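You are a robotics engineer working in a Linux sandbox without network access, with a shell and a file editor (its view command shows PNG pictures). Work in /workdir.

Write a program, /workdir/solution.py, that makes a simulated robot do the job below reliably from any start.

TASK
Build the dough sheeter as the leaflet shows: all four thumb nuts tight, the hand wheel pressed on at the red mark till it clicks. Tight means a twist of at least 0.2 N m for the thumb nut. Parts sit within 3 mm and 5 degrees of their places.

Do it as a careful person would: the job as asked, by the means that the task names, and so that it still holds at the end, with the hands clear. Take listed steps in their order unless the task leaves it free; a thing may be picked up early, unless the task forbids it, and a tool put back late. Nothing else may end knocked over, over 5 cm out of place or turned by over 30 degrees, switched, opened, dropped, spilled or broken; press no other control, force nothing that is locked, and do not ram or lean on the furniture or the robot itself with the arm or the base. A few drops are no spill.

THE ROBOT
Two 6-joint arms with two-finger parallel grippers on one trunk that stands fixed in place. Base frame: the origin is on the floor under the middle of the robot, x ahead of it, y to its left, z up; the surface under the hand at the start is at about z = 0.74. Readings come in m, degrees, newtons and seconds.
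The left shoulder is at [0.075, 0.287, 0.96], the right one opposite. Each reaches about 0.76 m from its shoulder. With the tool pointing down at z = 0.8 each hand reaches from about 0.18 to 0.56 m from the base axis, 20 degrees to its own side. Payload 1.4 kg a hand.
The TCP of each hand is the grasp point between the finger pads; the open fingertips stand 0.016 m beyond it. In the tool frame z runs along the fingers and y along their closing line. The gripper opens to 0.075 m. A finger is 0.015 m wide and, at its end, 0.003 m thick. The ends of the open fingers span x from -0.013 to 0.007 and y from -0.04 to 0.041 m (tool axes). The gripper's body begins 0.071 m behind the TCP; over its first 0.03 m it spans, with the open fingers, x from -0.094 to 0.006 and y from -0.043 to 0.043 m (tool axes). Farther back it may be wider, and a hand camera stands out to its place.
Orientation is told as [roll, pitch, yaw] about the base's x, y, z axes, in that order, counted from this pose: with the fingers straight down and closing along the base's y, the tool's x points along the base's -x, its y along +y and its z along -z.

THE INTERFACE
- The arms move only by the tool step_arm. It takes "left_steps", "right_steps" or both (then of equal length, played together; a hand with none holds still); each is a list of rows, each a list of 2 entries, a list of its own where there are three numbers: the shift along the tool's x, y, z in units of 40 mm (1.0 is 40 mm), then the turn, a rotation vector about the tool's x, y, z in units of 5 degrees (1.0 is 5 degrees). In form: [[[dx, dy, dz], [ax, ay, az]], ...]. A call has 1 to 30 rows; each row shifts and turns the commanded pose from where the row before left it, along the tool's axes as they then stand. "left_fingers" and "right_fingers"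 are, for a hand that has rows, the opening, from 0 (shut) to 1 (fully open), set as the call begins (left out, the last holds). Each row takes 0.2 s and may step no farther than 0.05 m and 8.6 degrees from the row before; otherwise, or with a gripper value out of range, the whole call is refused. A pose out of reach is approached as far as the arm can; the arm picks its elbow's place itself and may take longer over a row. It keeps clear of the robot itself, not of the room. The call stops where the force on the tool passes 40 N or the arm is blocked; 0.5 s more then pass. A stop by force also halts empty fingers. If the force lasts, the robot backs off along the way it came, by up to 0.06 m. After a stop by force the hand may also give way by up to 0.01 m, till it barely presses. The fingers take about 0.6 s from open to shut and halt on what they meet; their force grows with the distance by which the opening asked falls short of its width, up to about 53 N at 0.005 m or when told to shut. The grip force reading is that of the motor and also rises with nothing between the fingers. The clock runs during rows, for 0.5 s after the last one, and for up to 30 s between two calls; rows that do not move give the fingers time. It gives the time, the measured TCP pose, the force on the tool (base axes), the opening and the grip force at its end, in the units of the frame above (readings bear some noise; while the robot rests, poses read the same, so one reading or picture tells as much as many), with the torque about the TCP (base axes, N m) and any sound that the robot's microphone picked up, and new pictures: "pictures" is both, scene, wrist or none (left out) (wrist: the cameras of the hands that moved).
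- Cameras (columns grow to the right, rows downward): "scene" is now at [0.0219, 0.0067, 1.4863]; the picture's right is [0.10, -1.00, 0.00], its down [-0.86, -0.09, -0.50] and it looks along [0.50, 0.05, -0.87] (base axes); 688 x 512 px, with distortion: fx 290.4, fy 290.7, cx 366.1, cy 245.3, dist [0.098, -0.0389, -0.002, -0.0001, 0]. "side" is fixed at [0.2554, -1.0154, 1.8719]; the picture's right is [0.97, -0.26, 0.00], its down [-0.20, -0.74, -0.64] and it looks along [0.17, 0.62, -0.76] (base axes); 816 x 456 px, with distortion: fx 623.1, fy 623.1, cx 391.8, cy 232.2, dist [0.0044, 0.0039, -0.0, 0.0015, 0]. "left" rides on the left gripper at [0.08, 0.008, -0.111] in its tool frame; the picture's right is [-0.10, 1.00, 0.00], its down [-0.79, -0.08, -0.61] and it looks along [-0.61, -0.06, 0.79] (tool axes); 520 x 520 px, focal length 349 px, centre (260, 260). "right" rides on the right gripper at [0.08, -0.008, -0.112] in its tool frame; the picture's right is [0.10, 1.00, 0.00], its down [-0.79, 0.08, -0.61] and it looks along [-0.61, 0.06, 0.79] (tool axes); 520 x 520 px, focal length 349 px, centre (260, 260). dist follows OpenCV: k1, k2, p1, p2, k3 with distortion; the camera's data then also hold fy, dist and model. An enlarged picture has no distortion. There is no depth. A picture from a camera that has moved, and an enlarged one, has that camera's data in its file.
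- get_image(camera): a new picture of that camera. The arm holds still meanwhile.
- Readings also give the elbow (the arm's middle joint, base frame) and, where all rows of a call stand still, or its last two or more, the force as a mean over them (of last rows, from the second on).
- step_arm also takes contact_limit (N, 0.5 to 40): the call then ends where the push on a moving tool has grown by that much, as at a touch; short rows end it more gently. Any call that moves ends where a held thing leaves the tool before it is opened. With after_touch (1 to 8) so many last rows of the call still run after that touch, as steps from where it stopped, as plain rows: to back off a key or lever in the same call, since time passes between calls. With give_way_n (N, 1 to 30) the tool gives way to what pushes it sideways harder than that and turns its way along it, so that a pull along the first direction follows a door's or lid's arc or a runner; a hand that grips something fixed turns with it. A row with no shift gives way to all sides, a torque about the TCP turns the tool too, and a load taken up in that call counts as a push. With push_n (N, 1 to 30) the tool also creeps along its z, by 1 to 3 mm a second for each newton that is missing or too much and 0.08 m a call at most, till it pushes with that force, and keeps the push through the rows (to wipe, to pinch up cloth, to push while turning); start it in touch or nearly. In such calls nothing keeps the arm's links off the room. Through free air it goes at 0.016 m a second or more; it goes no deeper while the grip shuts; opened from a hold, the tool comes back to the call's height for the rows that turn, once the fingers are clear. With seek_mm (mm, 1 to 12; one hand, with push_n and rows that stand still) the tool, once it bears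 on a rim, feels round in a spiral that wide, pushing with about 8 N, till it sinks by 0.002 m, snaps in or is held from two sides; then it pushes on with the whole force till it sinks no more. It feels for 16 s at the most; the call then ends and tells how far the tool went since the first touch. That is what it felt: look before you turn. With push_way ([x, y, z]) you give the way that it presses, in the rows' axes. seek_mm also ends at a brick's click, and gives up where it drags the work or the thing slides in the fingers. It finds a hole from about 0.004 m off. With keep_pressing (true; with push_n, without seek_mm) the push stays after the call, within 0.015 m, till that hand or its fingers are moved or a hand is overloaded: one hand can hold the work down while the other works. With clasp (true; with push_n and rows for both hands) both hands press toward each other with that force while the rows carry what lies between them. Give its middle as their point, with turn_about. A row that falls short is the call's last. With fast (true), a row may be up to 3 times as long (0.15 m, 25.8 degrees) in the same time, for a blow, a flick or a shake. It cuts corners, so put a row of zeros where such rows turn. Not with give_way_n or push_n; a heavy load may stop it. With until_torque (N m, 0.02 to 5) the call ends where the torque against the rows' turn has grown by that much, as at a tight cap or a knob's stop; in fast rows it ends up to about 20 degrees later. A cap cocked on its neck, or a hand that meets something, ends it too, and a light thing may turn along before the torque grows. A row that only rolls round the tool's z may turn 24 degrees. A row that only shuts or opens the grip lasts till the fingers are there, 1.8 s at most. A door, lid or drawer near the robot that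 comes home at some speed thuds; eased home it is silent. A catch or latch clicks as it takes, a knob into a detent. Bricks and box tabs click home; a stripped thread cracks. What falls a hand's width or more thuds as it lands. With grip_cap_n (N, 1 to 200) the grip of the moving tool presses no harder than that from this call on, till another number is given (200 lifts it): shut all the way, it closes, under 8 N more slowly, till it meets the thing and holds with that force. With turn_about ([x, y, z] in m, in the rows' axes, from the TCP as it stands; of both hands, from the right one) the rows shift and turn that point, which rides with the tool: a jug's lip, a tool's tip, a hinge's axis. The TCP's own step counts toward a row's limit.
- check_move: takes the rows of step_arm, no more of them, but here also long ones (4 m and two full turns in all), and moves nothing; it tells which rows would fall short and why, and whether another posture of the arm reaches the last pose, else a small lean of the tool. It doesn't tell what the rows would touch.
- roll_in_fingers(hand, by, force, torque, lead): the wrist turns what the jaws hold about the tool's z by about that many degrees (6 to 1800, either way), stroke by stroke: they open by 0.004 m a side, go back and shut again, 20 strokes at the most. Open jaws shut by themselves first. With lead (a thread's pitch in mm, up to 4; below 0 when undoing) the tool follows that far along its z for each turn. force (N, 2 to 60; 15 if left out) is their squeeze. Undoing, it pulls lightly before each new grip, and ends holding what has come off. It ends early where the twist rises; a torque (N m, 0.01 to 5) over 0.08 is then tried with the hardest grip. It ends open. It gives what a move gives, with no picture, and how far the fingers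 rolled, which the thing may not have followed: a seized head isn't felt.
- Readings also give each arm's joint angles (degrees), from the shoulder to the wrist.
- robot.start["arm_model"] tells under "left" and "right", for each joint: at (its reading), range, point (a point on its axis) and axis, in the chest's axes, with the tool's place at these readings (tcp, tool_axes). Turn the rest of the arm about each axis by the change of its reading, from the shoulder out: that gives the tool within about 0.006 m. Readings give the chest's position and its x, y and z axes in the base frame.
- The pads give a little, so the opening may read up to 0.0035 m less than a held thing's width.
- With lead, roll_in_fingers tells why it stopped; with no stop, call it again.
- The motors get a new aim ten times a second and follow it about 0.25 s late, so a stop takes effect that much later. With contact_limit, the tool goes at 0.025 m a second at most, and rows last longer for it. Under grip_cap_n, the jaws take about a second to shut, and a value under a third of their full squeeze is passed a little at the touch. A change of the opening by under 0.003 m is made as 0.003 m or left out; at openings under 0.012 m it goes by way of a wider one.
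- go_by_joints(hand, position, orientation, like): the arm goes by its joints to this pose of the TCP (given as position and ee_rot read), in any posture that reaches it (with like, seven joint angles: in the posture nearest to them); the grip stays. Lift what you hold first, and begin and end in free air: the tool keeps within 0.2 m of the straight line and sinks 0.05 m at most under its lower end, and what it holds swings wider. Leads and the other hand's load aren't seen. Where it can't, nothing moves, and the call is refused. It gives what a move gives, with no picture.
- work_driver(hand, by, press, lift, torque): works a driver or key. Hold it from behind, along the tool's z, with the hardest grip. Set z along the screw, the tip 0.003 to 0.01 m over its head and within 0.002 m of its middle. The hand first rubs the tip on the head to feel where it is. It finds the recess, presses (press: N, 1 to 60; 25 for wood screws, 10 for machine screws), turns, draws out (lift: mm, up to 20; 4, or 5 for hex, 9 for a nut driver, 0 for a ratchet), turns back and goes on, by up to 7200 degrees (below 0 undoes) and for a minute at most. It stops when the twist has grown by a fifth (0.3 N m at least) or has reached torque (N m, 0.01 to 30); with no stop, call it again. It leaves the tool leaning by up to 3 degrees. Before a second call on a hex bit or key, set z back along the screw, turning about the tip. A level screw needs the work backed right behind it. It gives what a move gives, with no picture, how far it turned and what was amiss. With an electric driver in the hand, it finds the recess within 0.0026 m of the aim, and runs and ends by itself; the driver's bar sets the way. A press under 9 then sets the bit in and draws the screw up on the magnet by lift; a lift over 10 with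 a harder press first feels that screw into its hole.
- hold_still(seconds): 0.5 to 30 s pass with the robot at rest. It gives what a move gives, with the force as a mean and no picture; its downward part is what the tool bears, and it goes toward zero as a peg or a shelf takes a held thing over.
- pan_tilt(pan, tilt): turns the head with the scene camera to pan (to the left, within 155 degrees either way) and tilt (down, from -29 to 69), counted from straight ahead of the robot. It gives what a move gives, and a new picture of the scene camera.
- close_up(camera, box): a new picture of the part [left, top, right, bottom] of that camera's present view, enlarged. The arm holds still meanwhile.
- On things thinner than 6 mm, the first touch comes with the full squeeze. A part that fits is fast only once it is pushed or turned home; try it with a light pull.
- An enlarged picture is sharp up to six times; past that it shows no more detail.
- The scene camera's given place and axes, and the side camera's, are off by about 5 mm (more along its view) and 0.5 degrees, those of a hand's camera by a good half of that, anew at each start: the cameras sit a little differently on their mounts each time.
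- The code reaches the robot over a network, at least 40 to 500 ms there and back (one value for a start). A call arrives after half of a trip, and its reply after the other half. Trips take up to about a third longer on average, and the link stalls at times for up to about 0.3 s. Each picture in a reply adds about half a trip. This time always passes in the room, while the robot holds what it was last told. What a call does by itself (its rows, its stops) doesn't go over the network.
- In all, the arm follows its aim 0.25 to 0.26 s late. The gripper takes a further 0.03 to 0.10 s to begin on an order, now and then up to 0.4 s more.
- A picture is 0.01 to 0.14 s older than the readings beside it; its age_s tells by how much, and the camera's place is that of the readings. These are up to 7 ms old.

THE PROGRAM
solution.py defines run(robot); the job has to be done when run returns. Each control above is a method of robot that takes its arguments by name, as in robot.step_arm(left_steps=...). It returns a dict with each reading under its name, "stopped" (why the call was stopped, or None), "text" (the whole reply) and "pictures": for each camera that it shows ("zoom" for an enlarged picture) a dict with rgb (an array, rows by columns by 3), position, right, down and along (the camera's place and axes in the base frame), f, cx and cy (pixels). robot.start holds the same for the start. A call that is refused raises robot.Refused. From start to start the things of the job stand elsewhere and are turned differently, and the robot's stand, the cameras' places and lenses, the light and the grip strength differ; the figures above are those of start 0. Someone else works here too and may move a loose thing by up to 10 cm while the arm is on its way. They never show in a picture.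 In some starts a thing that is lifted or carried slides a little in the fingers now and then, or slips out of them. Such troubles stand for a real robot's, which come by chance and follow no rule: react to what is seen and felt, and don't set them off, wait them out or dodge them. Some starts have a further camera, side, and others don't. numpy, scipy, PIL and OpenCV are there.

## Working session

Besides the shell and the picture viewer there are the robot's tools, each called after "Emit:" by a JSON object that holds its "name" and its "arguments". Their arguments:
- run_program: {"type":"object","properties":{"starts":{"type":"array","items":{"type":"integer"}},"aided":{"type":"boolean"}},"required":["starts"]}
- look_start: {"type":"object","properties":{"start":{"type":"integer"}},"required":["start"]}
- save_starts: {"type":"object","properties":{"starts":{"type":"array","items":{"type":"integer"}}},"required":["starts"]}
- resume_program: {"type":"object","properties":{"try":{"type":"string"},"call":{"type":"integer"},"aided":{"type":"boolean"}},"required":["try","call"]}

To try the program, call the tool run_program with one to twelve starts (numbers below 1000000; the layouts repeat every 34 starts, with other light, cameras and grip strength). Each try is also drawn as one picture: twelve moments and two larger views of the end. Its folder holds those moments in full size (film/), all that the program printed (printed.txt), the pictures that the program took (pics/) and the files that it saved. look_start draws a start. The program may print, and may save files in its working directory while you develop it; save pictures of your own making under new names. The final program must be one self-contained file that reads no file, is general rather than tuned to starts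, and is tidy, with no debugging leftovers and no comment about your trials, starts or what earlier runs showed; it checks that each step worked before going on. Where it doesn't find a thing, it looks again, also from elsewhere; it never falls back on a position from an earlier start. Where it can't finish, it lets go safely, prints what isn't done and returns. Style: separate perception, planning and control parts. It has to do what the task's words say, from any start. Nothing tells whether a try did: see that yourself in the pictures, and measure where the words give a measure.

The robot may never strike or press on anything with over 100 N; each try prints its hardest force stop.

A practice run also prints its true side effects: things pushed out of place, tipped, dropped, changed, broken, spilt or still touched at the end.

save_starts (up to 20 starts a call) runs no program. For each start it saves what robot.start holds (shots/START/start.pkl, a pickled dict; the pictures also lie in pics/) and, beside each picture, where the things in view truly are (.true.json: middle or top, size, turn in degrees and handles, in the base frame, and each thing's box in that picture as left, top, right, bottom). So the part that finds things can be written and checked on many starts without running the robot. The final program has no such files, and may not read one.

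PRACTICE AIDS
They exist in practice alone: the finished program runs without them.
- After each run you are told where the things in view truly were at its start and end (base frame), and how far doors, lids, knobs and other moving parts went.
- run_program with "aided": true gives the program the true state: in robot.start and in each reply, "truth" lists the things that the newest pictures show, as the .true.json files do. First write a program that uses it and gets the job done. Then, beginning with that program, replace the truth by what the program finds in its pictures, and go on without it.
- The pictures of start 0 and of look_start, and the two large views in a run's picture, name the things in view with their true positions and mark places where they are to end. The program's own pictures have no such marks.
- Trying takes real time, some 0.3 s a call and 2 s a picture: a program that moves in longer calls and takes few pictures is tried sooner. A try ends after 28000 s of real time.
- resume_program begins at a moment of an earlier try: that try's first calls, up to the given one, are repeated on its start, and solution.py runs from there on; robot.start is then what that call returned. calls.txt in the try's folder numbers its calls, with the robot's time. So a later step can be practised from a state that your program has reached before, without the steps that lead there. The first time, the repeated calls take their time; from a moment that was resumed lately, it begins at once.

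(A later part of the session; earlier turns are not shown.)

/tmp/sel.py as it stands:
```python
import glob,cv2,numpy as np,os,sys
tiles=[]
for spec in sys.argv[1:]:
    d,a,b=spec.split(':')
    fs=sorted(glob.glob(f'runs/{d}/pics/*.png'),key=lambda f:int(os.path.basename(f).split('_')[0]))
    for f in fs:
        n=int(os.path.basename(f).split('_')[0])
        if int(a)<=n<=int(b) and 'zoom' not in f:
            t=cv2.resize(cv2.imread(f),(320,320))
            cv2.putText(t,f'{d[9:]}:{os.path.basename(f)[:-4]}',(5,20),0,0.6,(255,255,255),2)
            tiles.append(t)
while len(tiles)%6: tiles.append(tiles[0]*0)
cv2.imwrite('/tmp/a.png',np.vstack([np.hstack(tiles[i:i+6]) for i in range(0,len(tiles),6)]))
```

View /tmp/b.png

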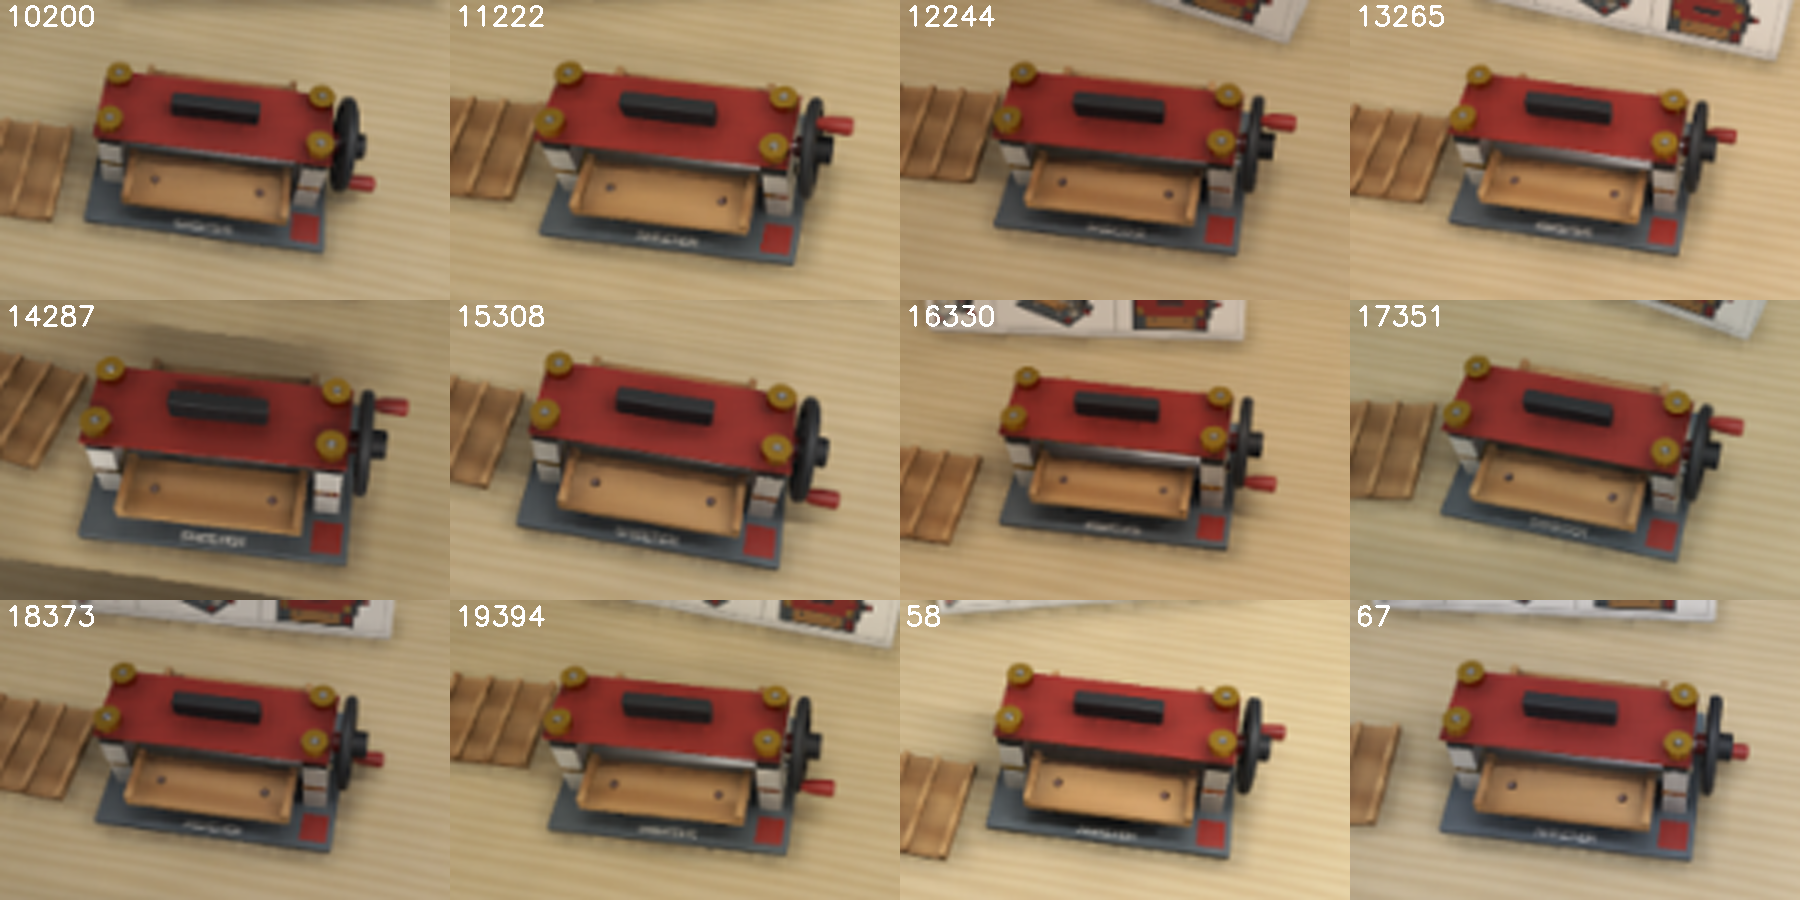

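View /tmp/c.png

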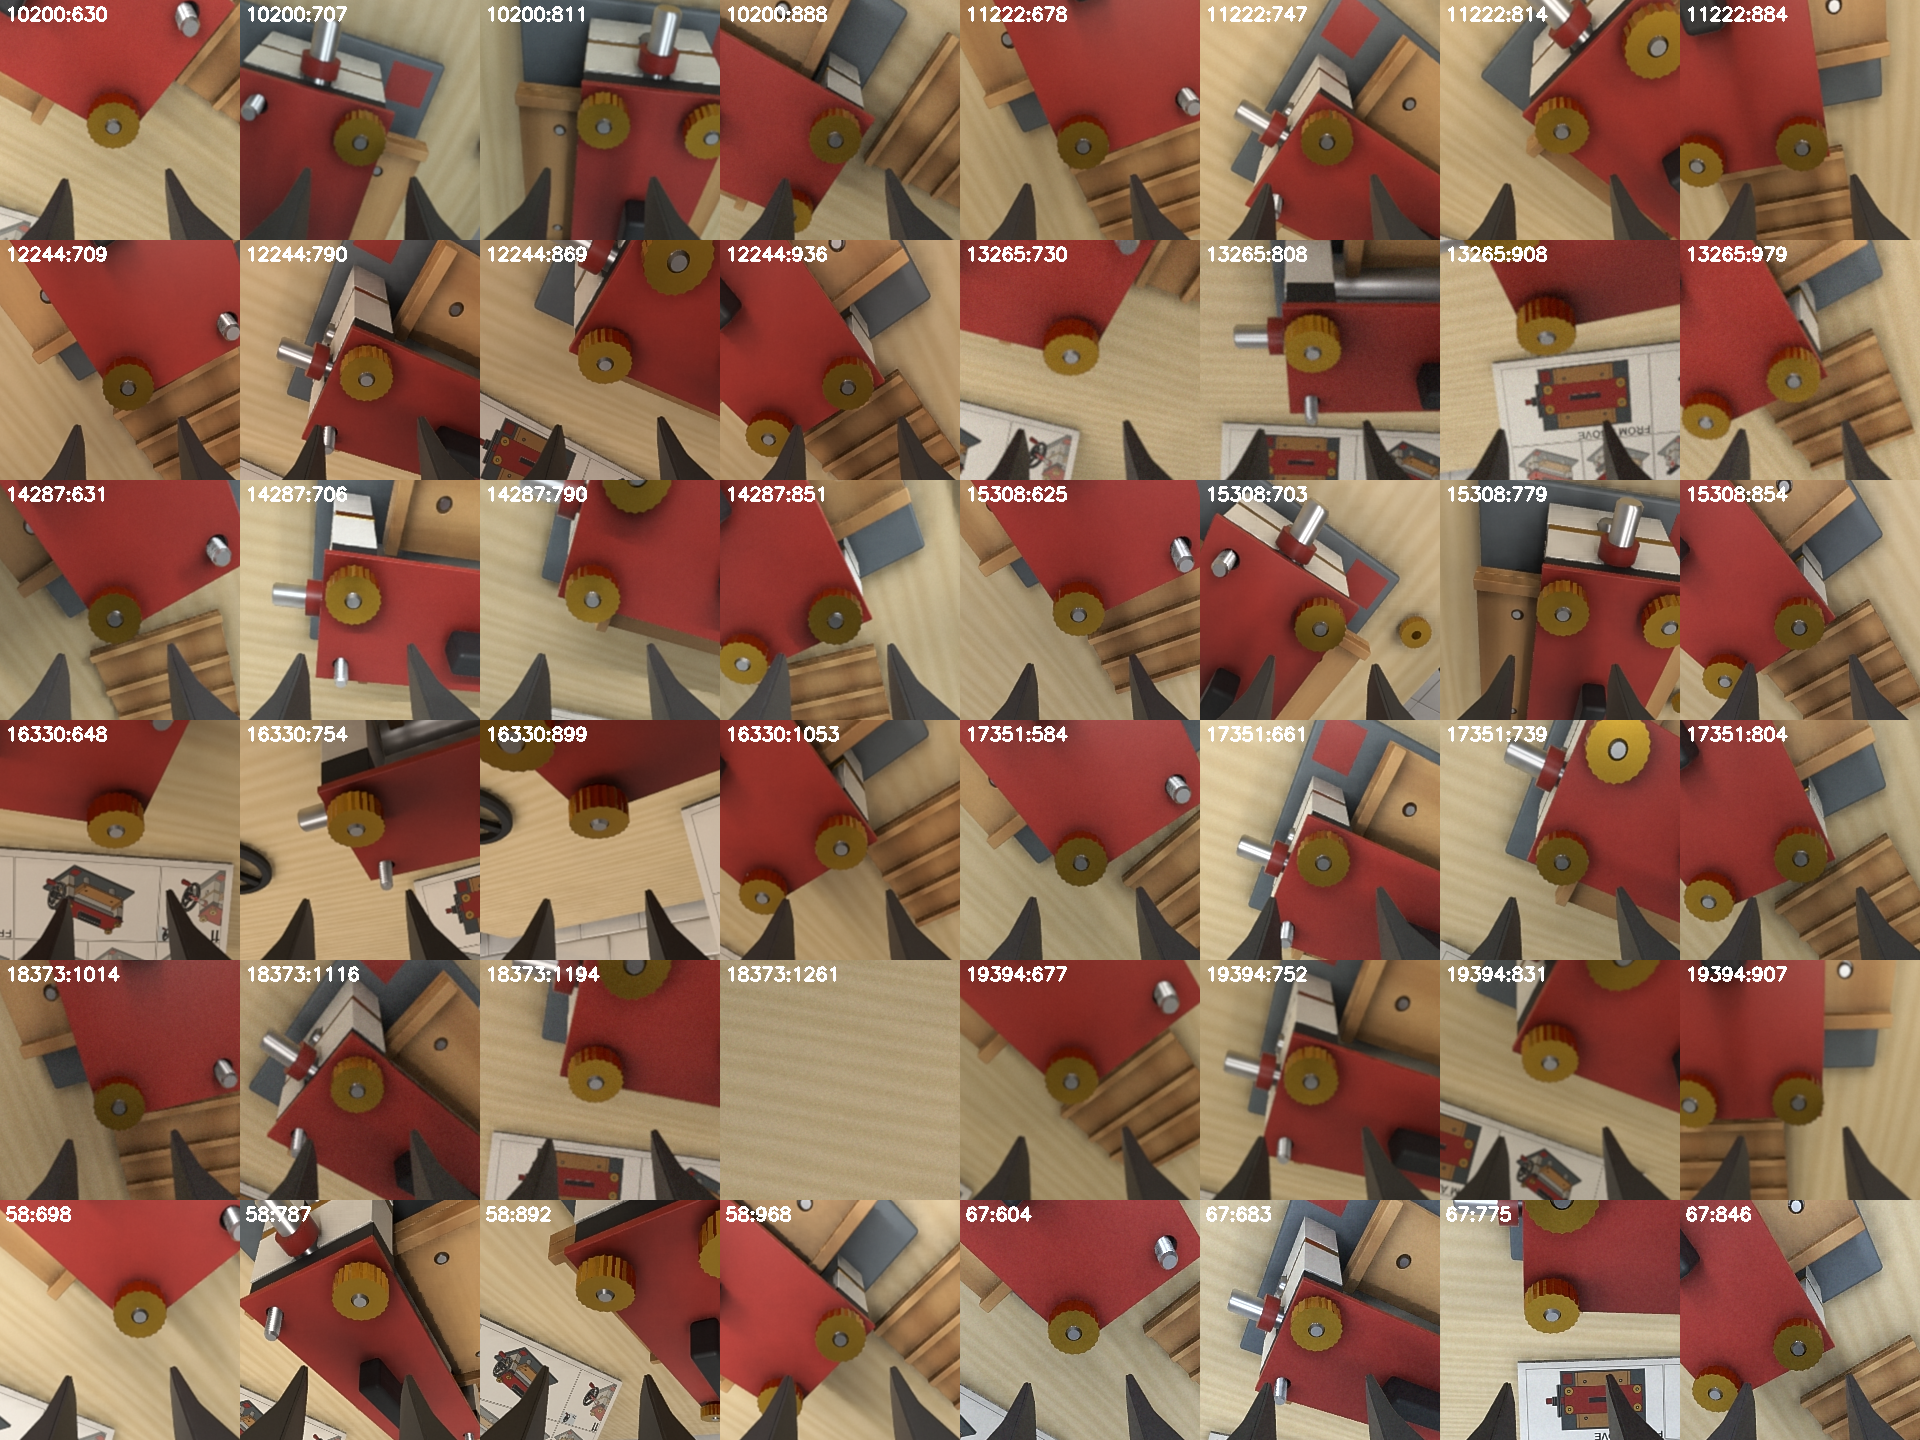

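```bash
cd /workdir; python3 /tmp/sel.py 046_start18373:315:482; cp /tmp/a.png /tmp/c.png; python3 /tmp/sel.py 046_start18373:520:735
```

```text
(no output)
```

View /tmp/c.png

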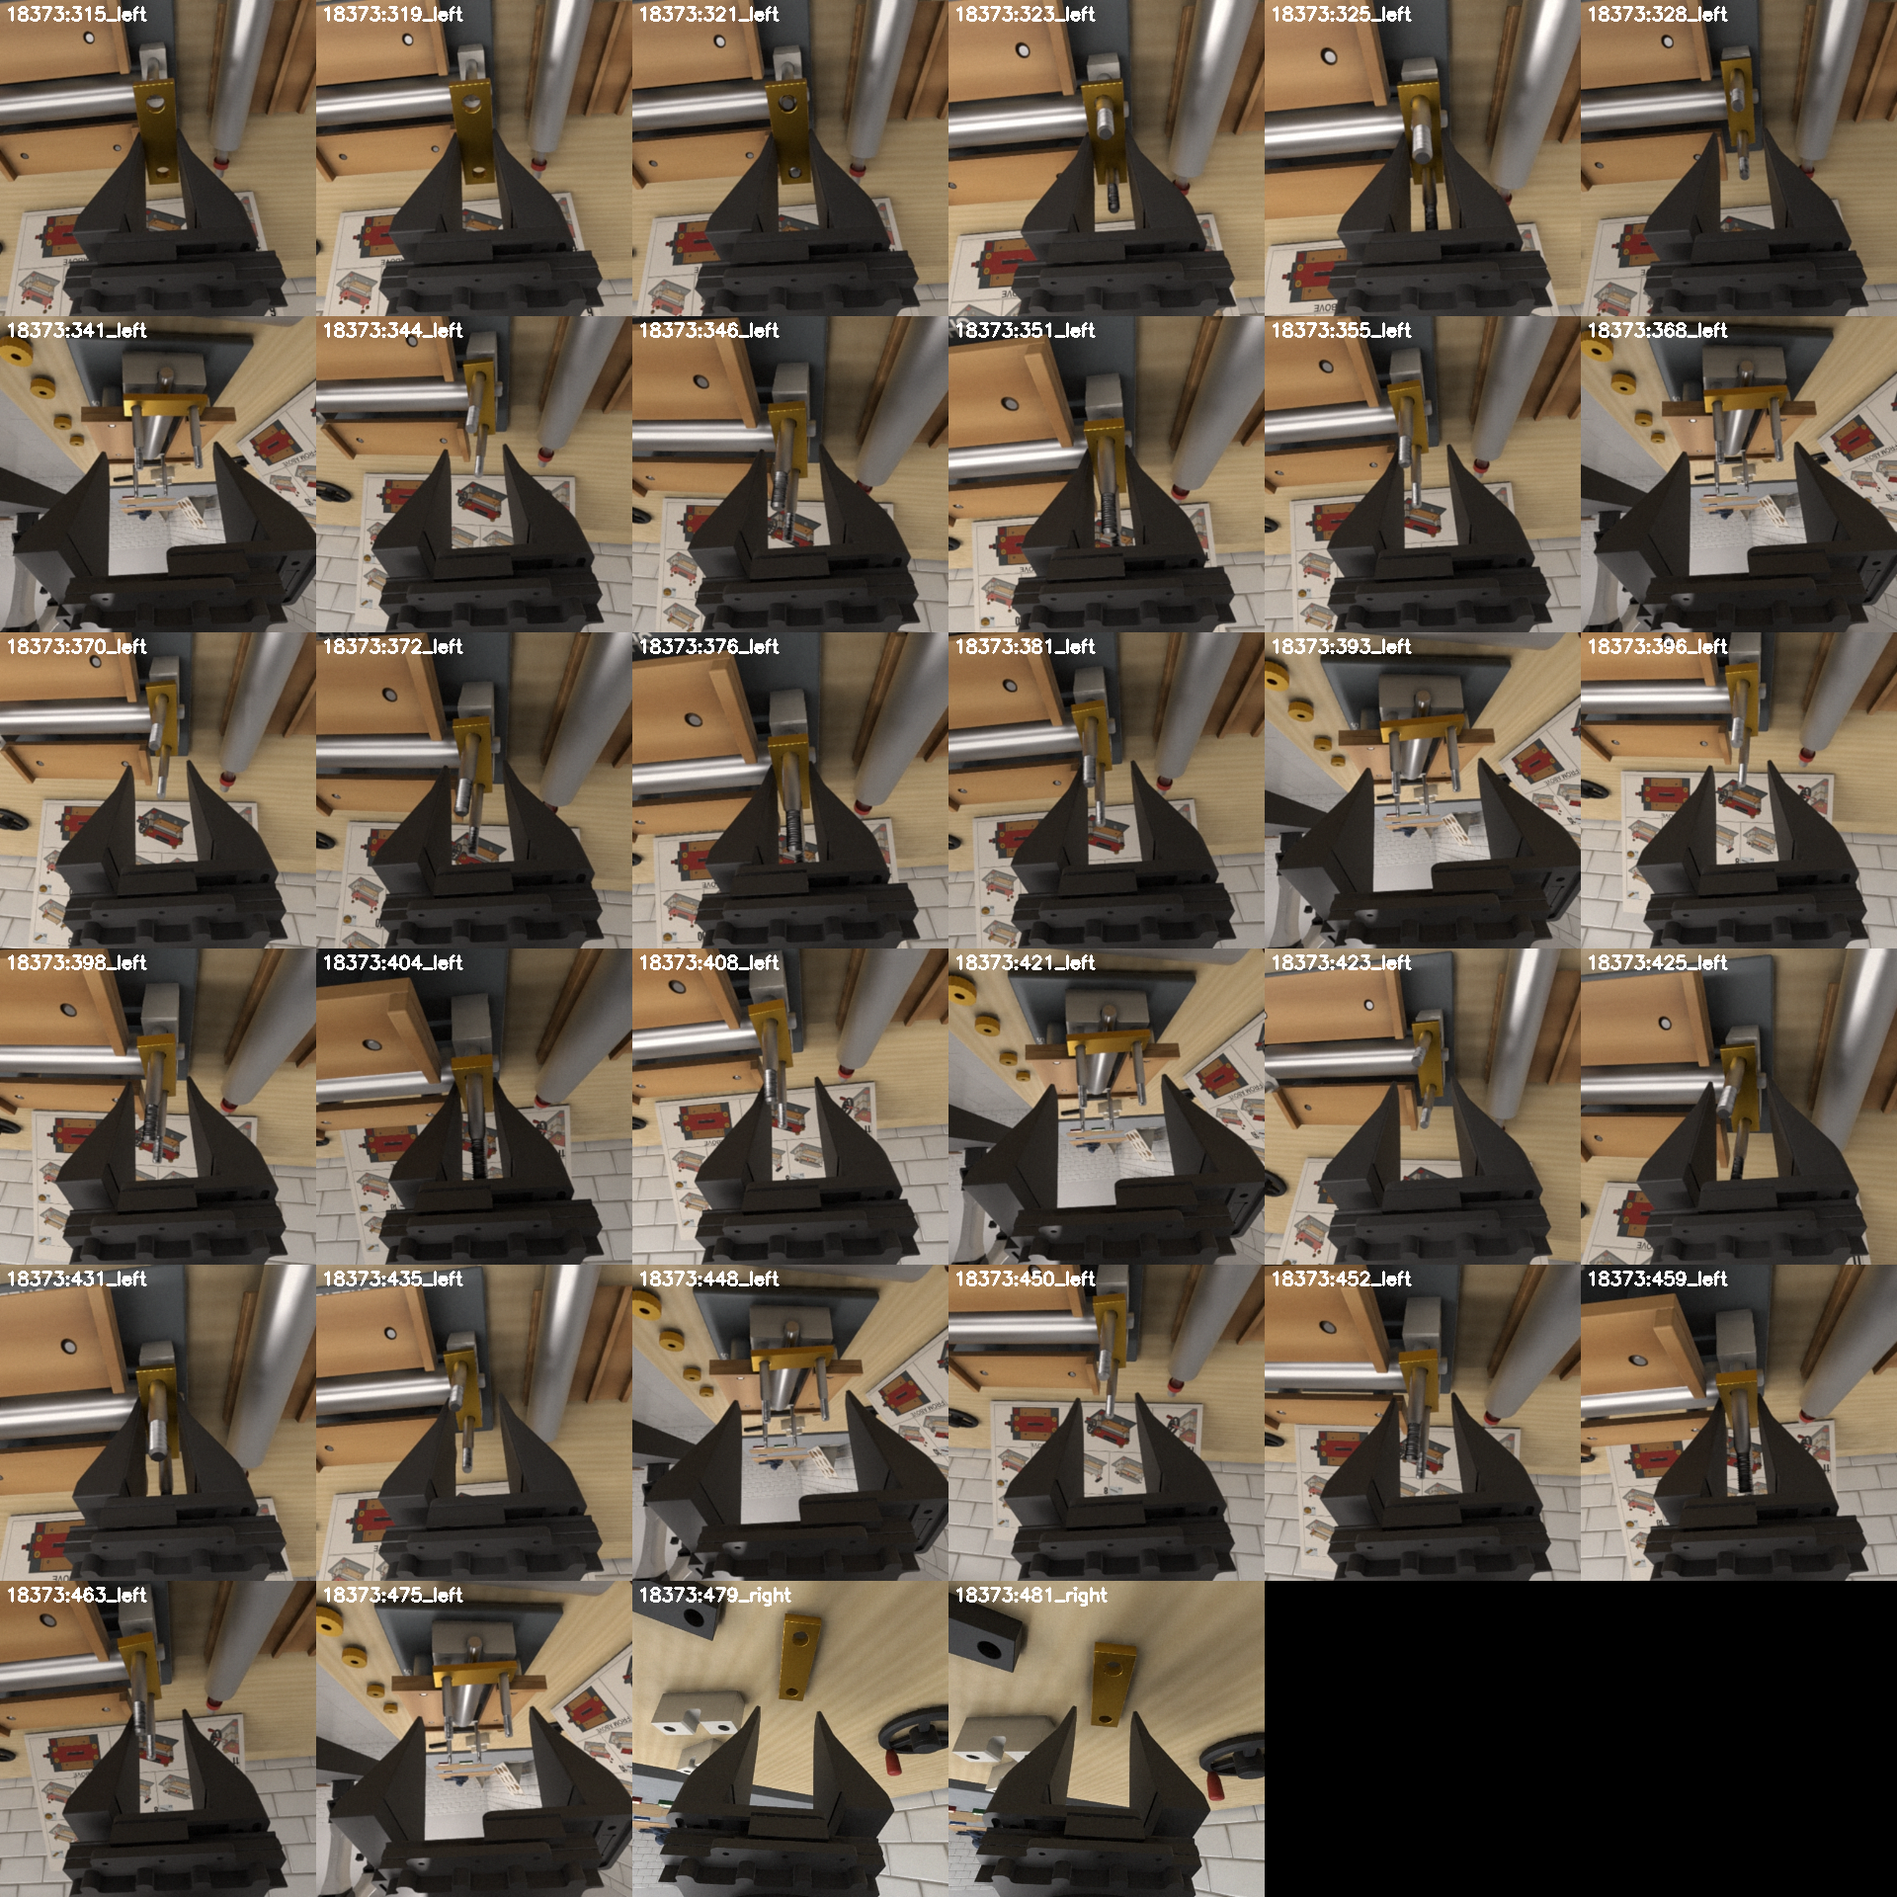

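View /tmp/a.png

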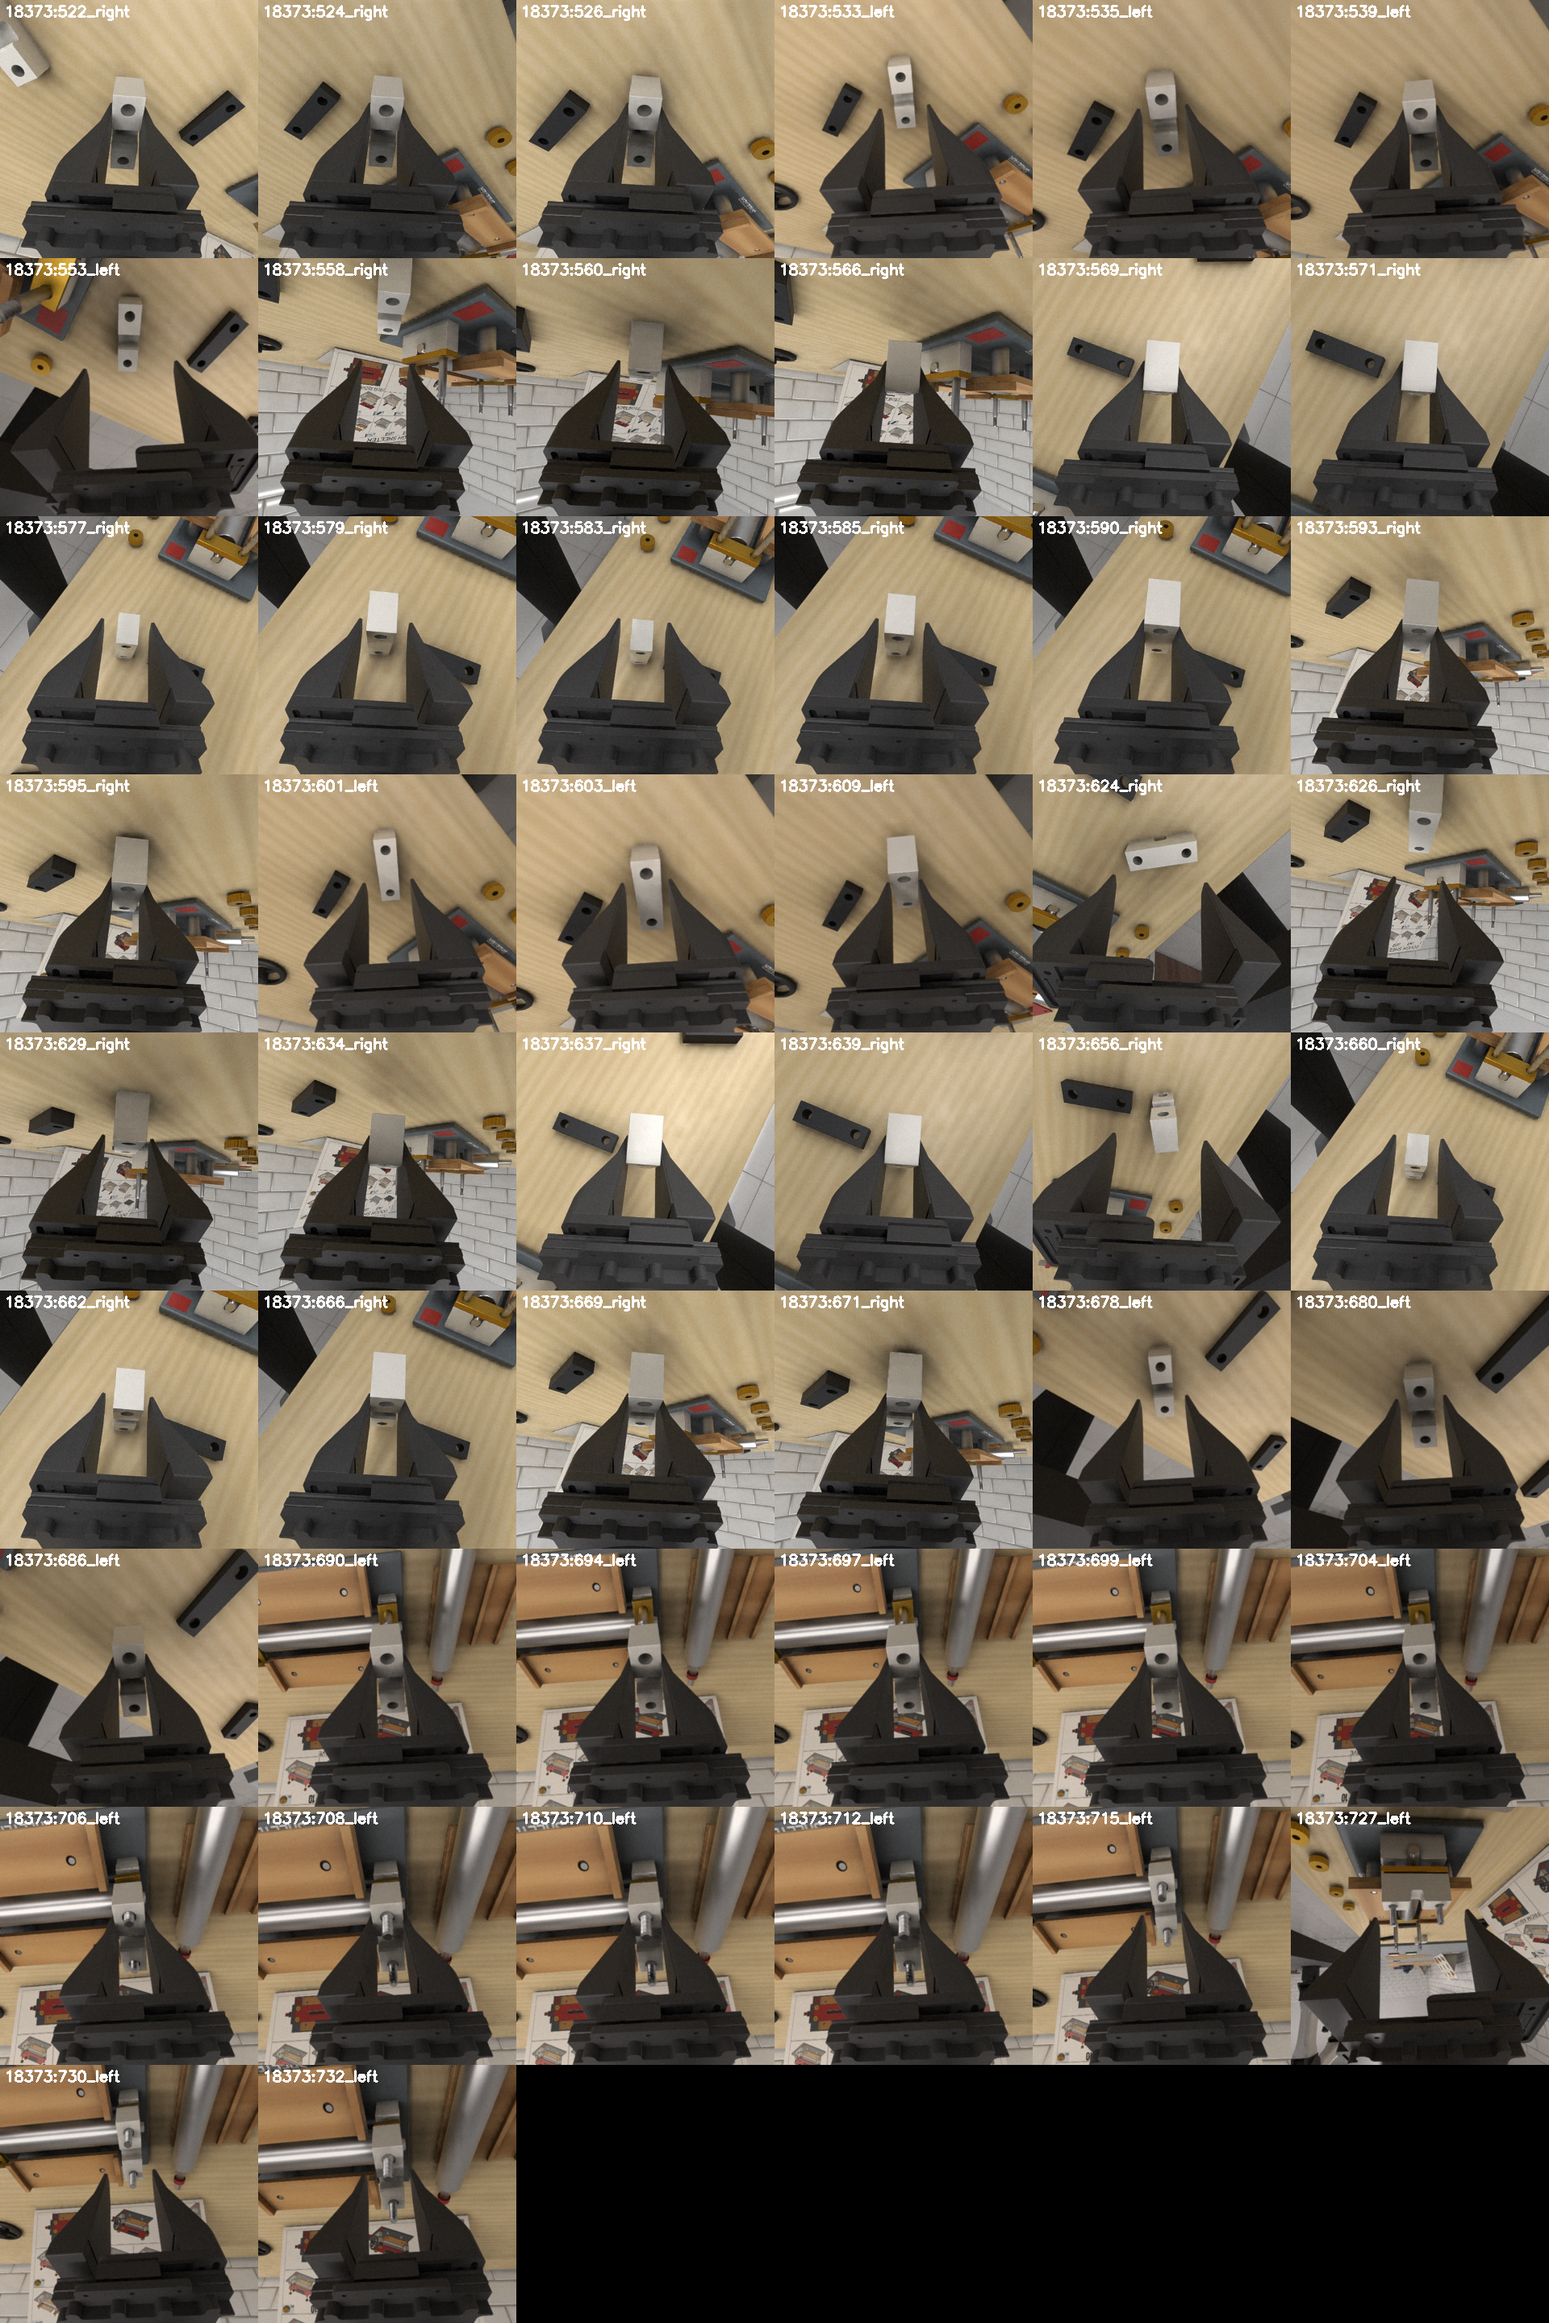

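```bash
cd /workdir; sed -n '/^STUD_X/,/^# The poses in which/p' src/b_parts.py | cut -c1-170; grep -n "def pose_below" -B22 -A16 src/g_plan.py; grep -n -E "^ ?(3[0-9][0-9]|4[0-4][0-9]) " runs/046_start18373/calls.txt | sed -n 1,45p | awk '{printf "%s %s %s | ", $1,$2,$4}'
```

```text
STUD_X, STUD_Y, STUD_TOP = 28, 105, 128
POST_X, POST_Y, POST_TOP, PIN_TOP = 56, 55, 52, 60


def base_shape():
    shape = Shape(3).box(-89.6, 89.6, -129.5, 129.5, 0, 10.5).box(-87, 87, -127, 127, 0, PLATE_TOP, False)
    shape.rectangle(-82, -50, -125.5, -93.5, PLATE_TOP)
    shape.spacing = 1.5 * MM
    for a, b in CORNERS:
        shape.cylinder((a * POST_X, b * POST_Y, PLATE_TOP), 11, POST_TOP - PLATE_TOP - 0.3, rings=(1,))
        shape.cylinder((a * POST_X, b * POST_Y, POST_TOP), 3.9, PIN_TOP - POST_TOP - 2, rings=())
        shape.cylinder((a * STUD_X, b * STUD_Y, PLATE_TOP), 5, 108 - PLATE_TOP, rings=())
        shape.cylinder((a * STUD_X, b * STUD_Y, 109), 4, STUD_TOP - 110, rings=())
        shape.ring((a * STUD_X, b * STUD_Y, STUD_TOP), 3)
    return shape


def block_shape():
    shape = Shape(1.5).box(-40, 40, -12, 12, 0, 21, False).rectangle(-40, 40, -12, 12, 0)
    for a in (-1, 1):
        shape.box(*sorted((a * 7.8, a * 40)), -12, 12, 0, 36, False).ring((a * STUD_X, 0, 36), 5.2).ring((a * STUD_X, 0, 0), 5.4)
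        shape.loop([(a * 8.2, -12, 36), (a * 40, -12, 36), (a * 40, 12, 36), (a * 8.2, 12, 36)])
        shape.line((-4, a * 12, 21), (4, a * 12, 21))
        for b in (-12, 12):
            shape.line((a * 40, b, 0), (a * 40, b, 36)).line((a * 7.8, b, 26), (a * 7.8, b, 34)).line((a * 4, b, 21), (a * 7.5, b, 24.5))
    return shape


def bar_shape(height):
    shape = Shape(1.5).box(-39.8, 39.8, -11.8, 11.8, 0.25, height - 0.25)
    for x, z in itertools.product((-STUD_X, STUD_X), (0, height)):
        shape.ring((x, 0, z), 5.4)
    return shape


def board_shape():
    shape = Shape(2).box(-85, 85, -29, 29, 0, 8, False).rectangle(-85, 85, -29, 29, 0.3)
    for a in (-1, 1):
        lip = sorted((a * 85, a * 77.2))
        shape.box(*lip, -29, 29, 8, 18, False).rectangle(*lip, -29, 29, 17.7)
        shape.ring((a * POST_Y, 0, 7.9), 4.4).ring((a * POST_Y, 0, 0.1), 4.4)
        shape.line((a * 77.2, -29, 8), (a * 77.2, 29, 8)).line((-77, a * 29, 7.8), (77, a * 29, 7.8))
        for b in (-29, 29):
            shape.line((a * 85, b, 0), (a * 85, b, 18))
    return shape


def guard_shape():
    shape = Shape(2.5).box(-120, 120, -42, 42, 0.2, 3.8).box(-44.3, 44.3, -7.9, 7.9, 4, 27)
    for a, b in CORNERS:
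        shape.ring((a * STUD_Y, b * STUD_X, 4), 5.3).ring((a * STUD_Y, b * STUD_X, 0), 5.3)
    return shape


def nut_shape():
    return Shape(1.5).cylinder((0, 0, 4), 13.1, 10).cylinder((0, 0, 0), 8.3, 4, rings=(0,)).ring((0, 0, 14), 4).ring((0, 0, 0), 4.2)


def roller_shape(driven):
    """A roller's origin lies on its axis; the red collar is at +x."""
    shape = Shape(2.5).cylinder((-90.5, 0, 0), 20, 181, 0).cylinder((-120.5, 0, 0), 6.9, 30, 0, rings=(0,))
    shape.cylinder((90.5, 0, 0), 6.9, 30, 0, rings=() if driven else (1,))
    if driven:
        shape.cylinder((120.5, 0, 0), 10.8, 9, 0).cylinder((129.5, 0, 0), 6.9, 19.5, 0, rings=(1,))
    return shape


def wheel_shape():
    shape = Shape(2).ring((0, 0, 10.6), 49.1).ring((0, 0, 2), 49.9).ring((0, 0, 10.6), 39).ring((0, 0, 2), 39)
    shape.cylinder((0, 0, 0), 13.5, 25.3, rings=(1,)).cylinder((44, 0, 16), 8.2, 27, rings=(1,))
    for k, side in itertools.product(range(3), (-4.5, 4.5)):
        shape.line(rot_z(k * 120 * DEG) @ (15, side, 8.3), rot_z(k * 120 * DEG) @ (38, side, 8.3))
    shape.box(0, 40, -4.4, 4.4, 1, 8.2, False)
    return shape.hoop(44.5, 5.2, 1, 11)


def cradle_shape():
    shape = Shape(3).box(-60, 60, -64, 64, 0, 6, False)
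    for y in (-61, -18, 18, 61):
        shape.box(-60, 60, y - 3, y + 3, 0, 14, False)
    return shape


def leaflet_shape():
    """The leaflet's face; it stands on its -x edge and leans back."""
    return Shape(6).box(0, 298, -210, 210, -3, 0, False).rectangle(0, 298, -210, 210, 0)


LEAFLET_LEAN = frame((0, 0, 2 * MM), rot_y(-60 * DEG))
SHAPES = {'base': base_shape(), 'cradle': cradle_shape(), 'block': block_shape(), 'spacer': bar_shape(8), 'clamp': bar_shape(16),
          'board': board_shape(), 'guard': guard_shape(), 'nut': nut_shape(), 'wheel': wheel_shape(),
          'plain': roller_shape(False), 'drive': roller_shape(True), 'leaflet': leaflet_shape()}


def all_of(first, second):
    return (first[:, None] @ second).reshape(-1, 4, 4)


# The poses in which a part looks and serves the same.
187-
188-
189-def seat(name, kind, at, yaw, alike, entry, drop=0, leans=(0,)):
190-    pose = frame(np.array(at) * MM, rot_z(yaw * DEG))
191-    return Seat(name, kind, np.array([pose @ other for other in alike]), np.array(entry) * MM, drop * MM, np.array(leans))
192-
193-
194-def shortfall(kind, pose, goal, way):
195-    """How far a part is short of goal along way, at the hole or journal where it is most so."""
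196-    return way @ (goal - pose)[:3, 3] + abs(way @ (goal - pose)[:3, 0]) * HALF_SPAN[kind] * MM
197-
198-
199-def seated_pose(base, seat, part):
200-    """The pose of the seat that a part has, if it is in that seat."""
201-    def agree(a, b):
202-        miss = np.abs(a - b)[:3]
203-        near = miss[:, 3].max() < 3.5 * MM and miss[:, :3].max() < 0.1 and miss[:, 0].max() * HALF_SPAN[seat.kind] < 3.5
204-        return near and shortfall(seat.kind, b, a, -UP) < 4.5 * MM and ((b - a)[2, 3] < 2.2 * MM or seat.kind in ROLLERS)
205-
206-    return next((a for a, b in itertools.product(base.pose @ seat.poses, part.pose @ ALIKE[part.kind]) if agree(a, b)), None)
207-
208-
209:def pose_below(base, seat, part):
210-    """The pose of the seat that a part can slide into, if it has jammed on the studs above it."""
211-    for pose in base.pose @ seat.poses if seat.kind in ON_STUDS else ():
212-        miss, room = np.abs(part.pose - pose), seat.entry[2] - 13 * MM
213-        if miss[:2, 3].max() < 6 * MM and miss[:3, :3].max() < 0.25 and -3 * MM < shortfall(seat.kind, part.pose, pose, -UP) < room:
214-            return pose
215-    return None
216-
217-
218-def leaflet_steps():
219-    """The seats in the leaflet's order; the red mark lies on the base's -y side."""
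220-    either = spins(2, (0, 180))
221-    rolled = spins(0, range(-40, 41, 10))
222-
223-    def on_studs(name, kind, height, drop):
224-        return [seat(f'{name} {where}', kind, (0, side * STUD_Y, height), 0, either, (0, 0, STUD_TOP + 9 - height), drop)
225-                for side, where in ((1, 'away from the red mark'), (-1, 'at the red mark'))]
300:300 451.4 close_up | 301:301 451.6 close_up | 302:302 451.8 close_up | 303:303 451.9 close_up | 304:304 452.1 close_up | 305:305 468.9 step_arm | 306:306 469.0 get_image | 307:307 483.0 step_arm | 308:308 483.1 get_image | 309:309 485.4 step_arm | 310:310 485.5 get_image | 311:311 487.2 step_arm | 312:312 488.0 step_arm | 313:313 489.0 step_arm | 314:314 491.4 step_arm | 315:315 491.5 get_image | 316:316 494.4 step_arm | 317:317 495.7 step_arm | 318:318 497.7 step_arm | 319:319 497.8 get_image | 320:320 500.1 step_arm | 321:321 504.1 step_arm | 322:322 504.3 close_up | 323:323 504.4 close_up | 324:324 504.6 close_up | 325:325 504.8 close_up | 326:326 505.0 close_up | 327:327 505.2 close_up | 328:328 505.4 close_up | 329:329 505.6 close_up | 330:330 521.5 step_arm | 331:331 521.6 get_image | 332:332 536.2 step_arm | 333:333 536.3 get_image | 334:334 538.5 step_arm | 335:335 538.6 get_image | 336:336 540.5 step_arm | 337:337 541.5 step_arm | 338:338 544.2 step_arm | 339:339 544.3 get_image | 340:340 547.2 step_arm | 341:341 548.5 step_arm | 342:342 550.5 step_arm | 343:343 550.7 get_image | 344:344 552.9 step_arm | 
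```

```bash
cd /workdir; python3 - <<'E'
import cv2,numpy as np,glob
d='runs/046_start18373/pics/'
t=[]
for n in ['325_left','328_left','344_left','351_left','355_left','376_left','381_left','404_left','431_left','459_left','712_left','715_left']:
    im=cv2.imread(d+n+'.png')[40:280,130:370]; im=cv2.resize(im,None,fx=2,fy=2,interpolation=cv2.INTER_CUBIC); cv2.putText(im,n,(5,20),0,0.7,(255,255,255),2); t.append(im)
cv2.imwrite('/tmp/a.png',np.vstack([np.hstack(t[i:i+4]) for i in range(0,12,4)]))
E
```

```text
(no output)
```

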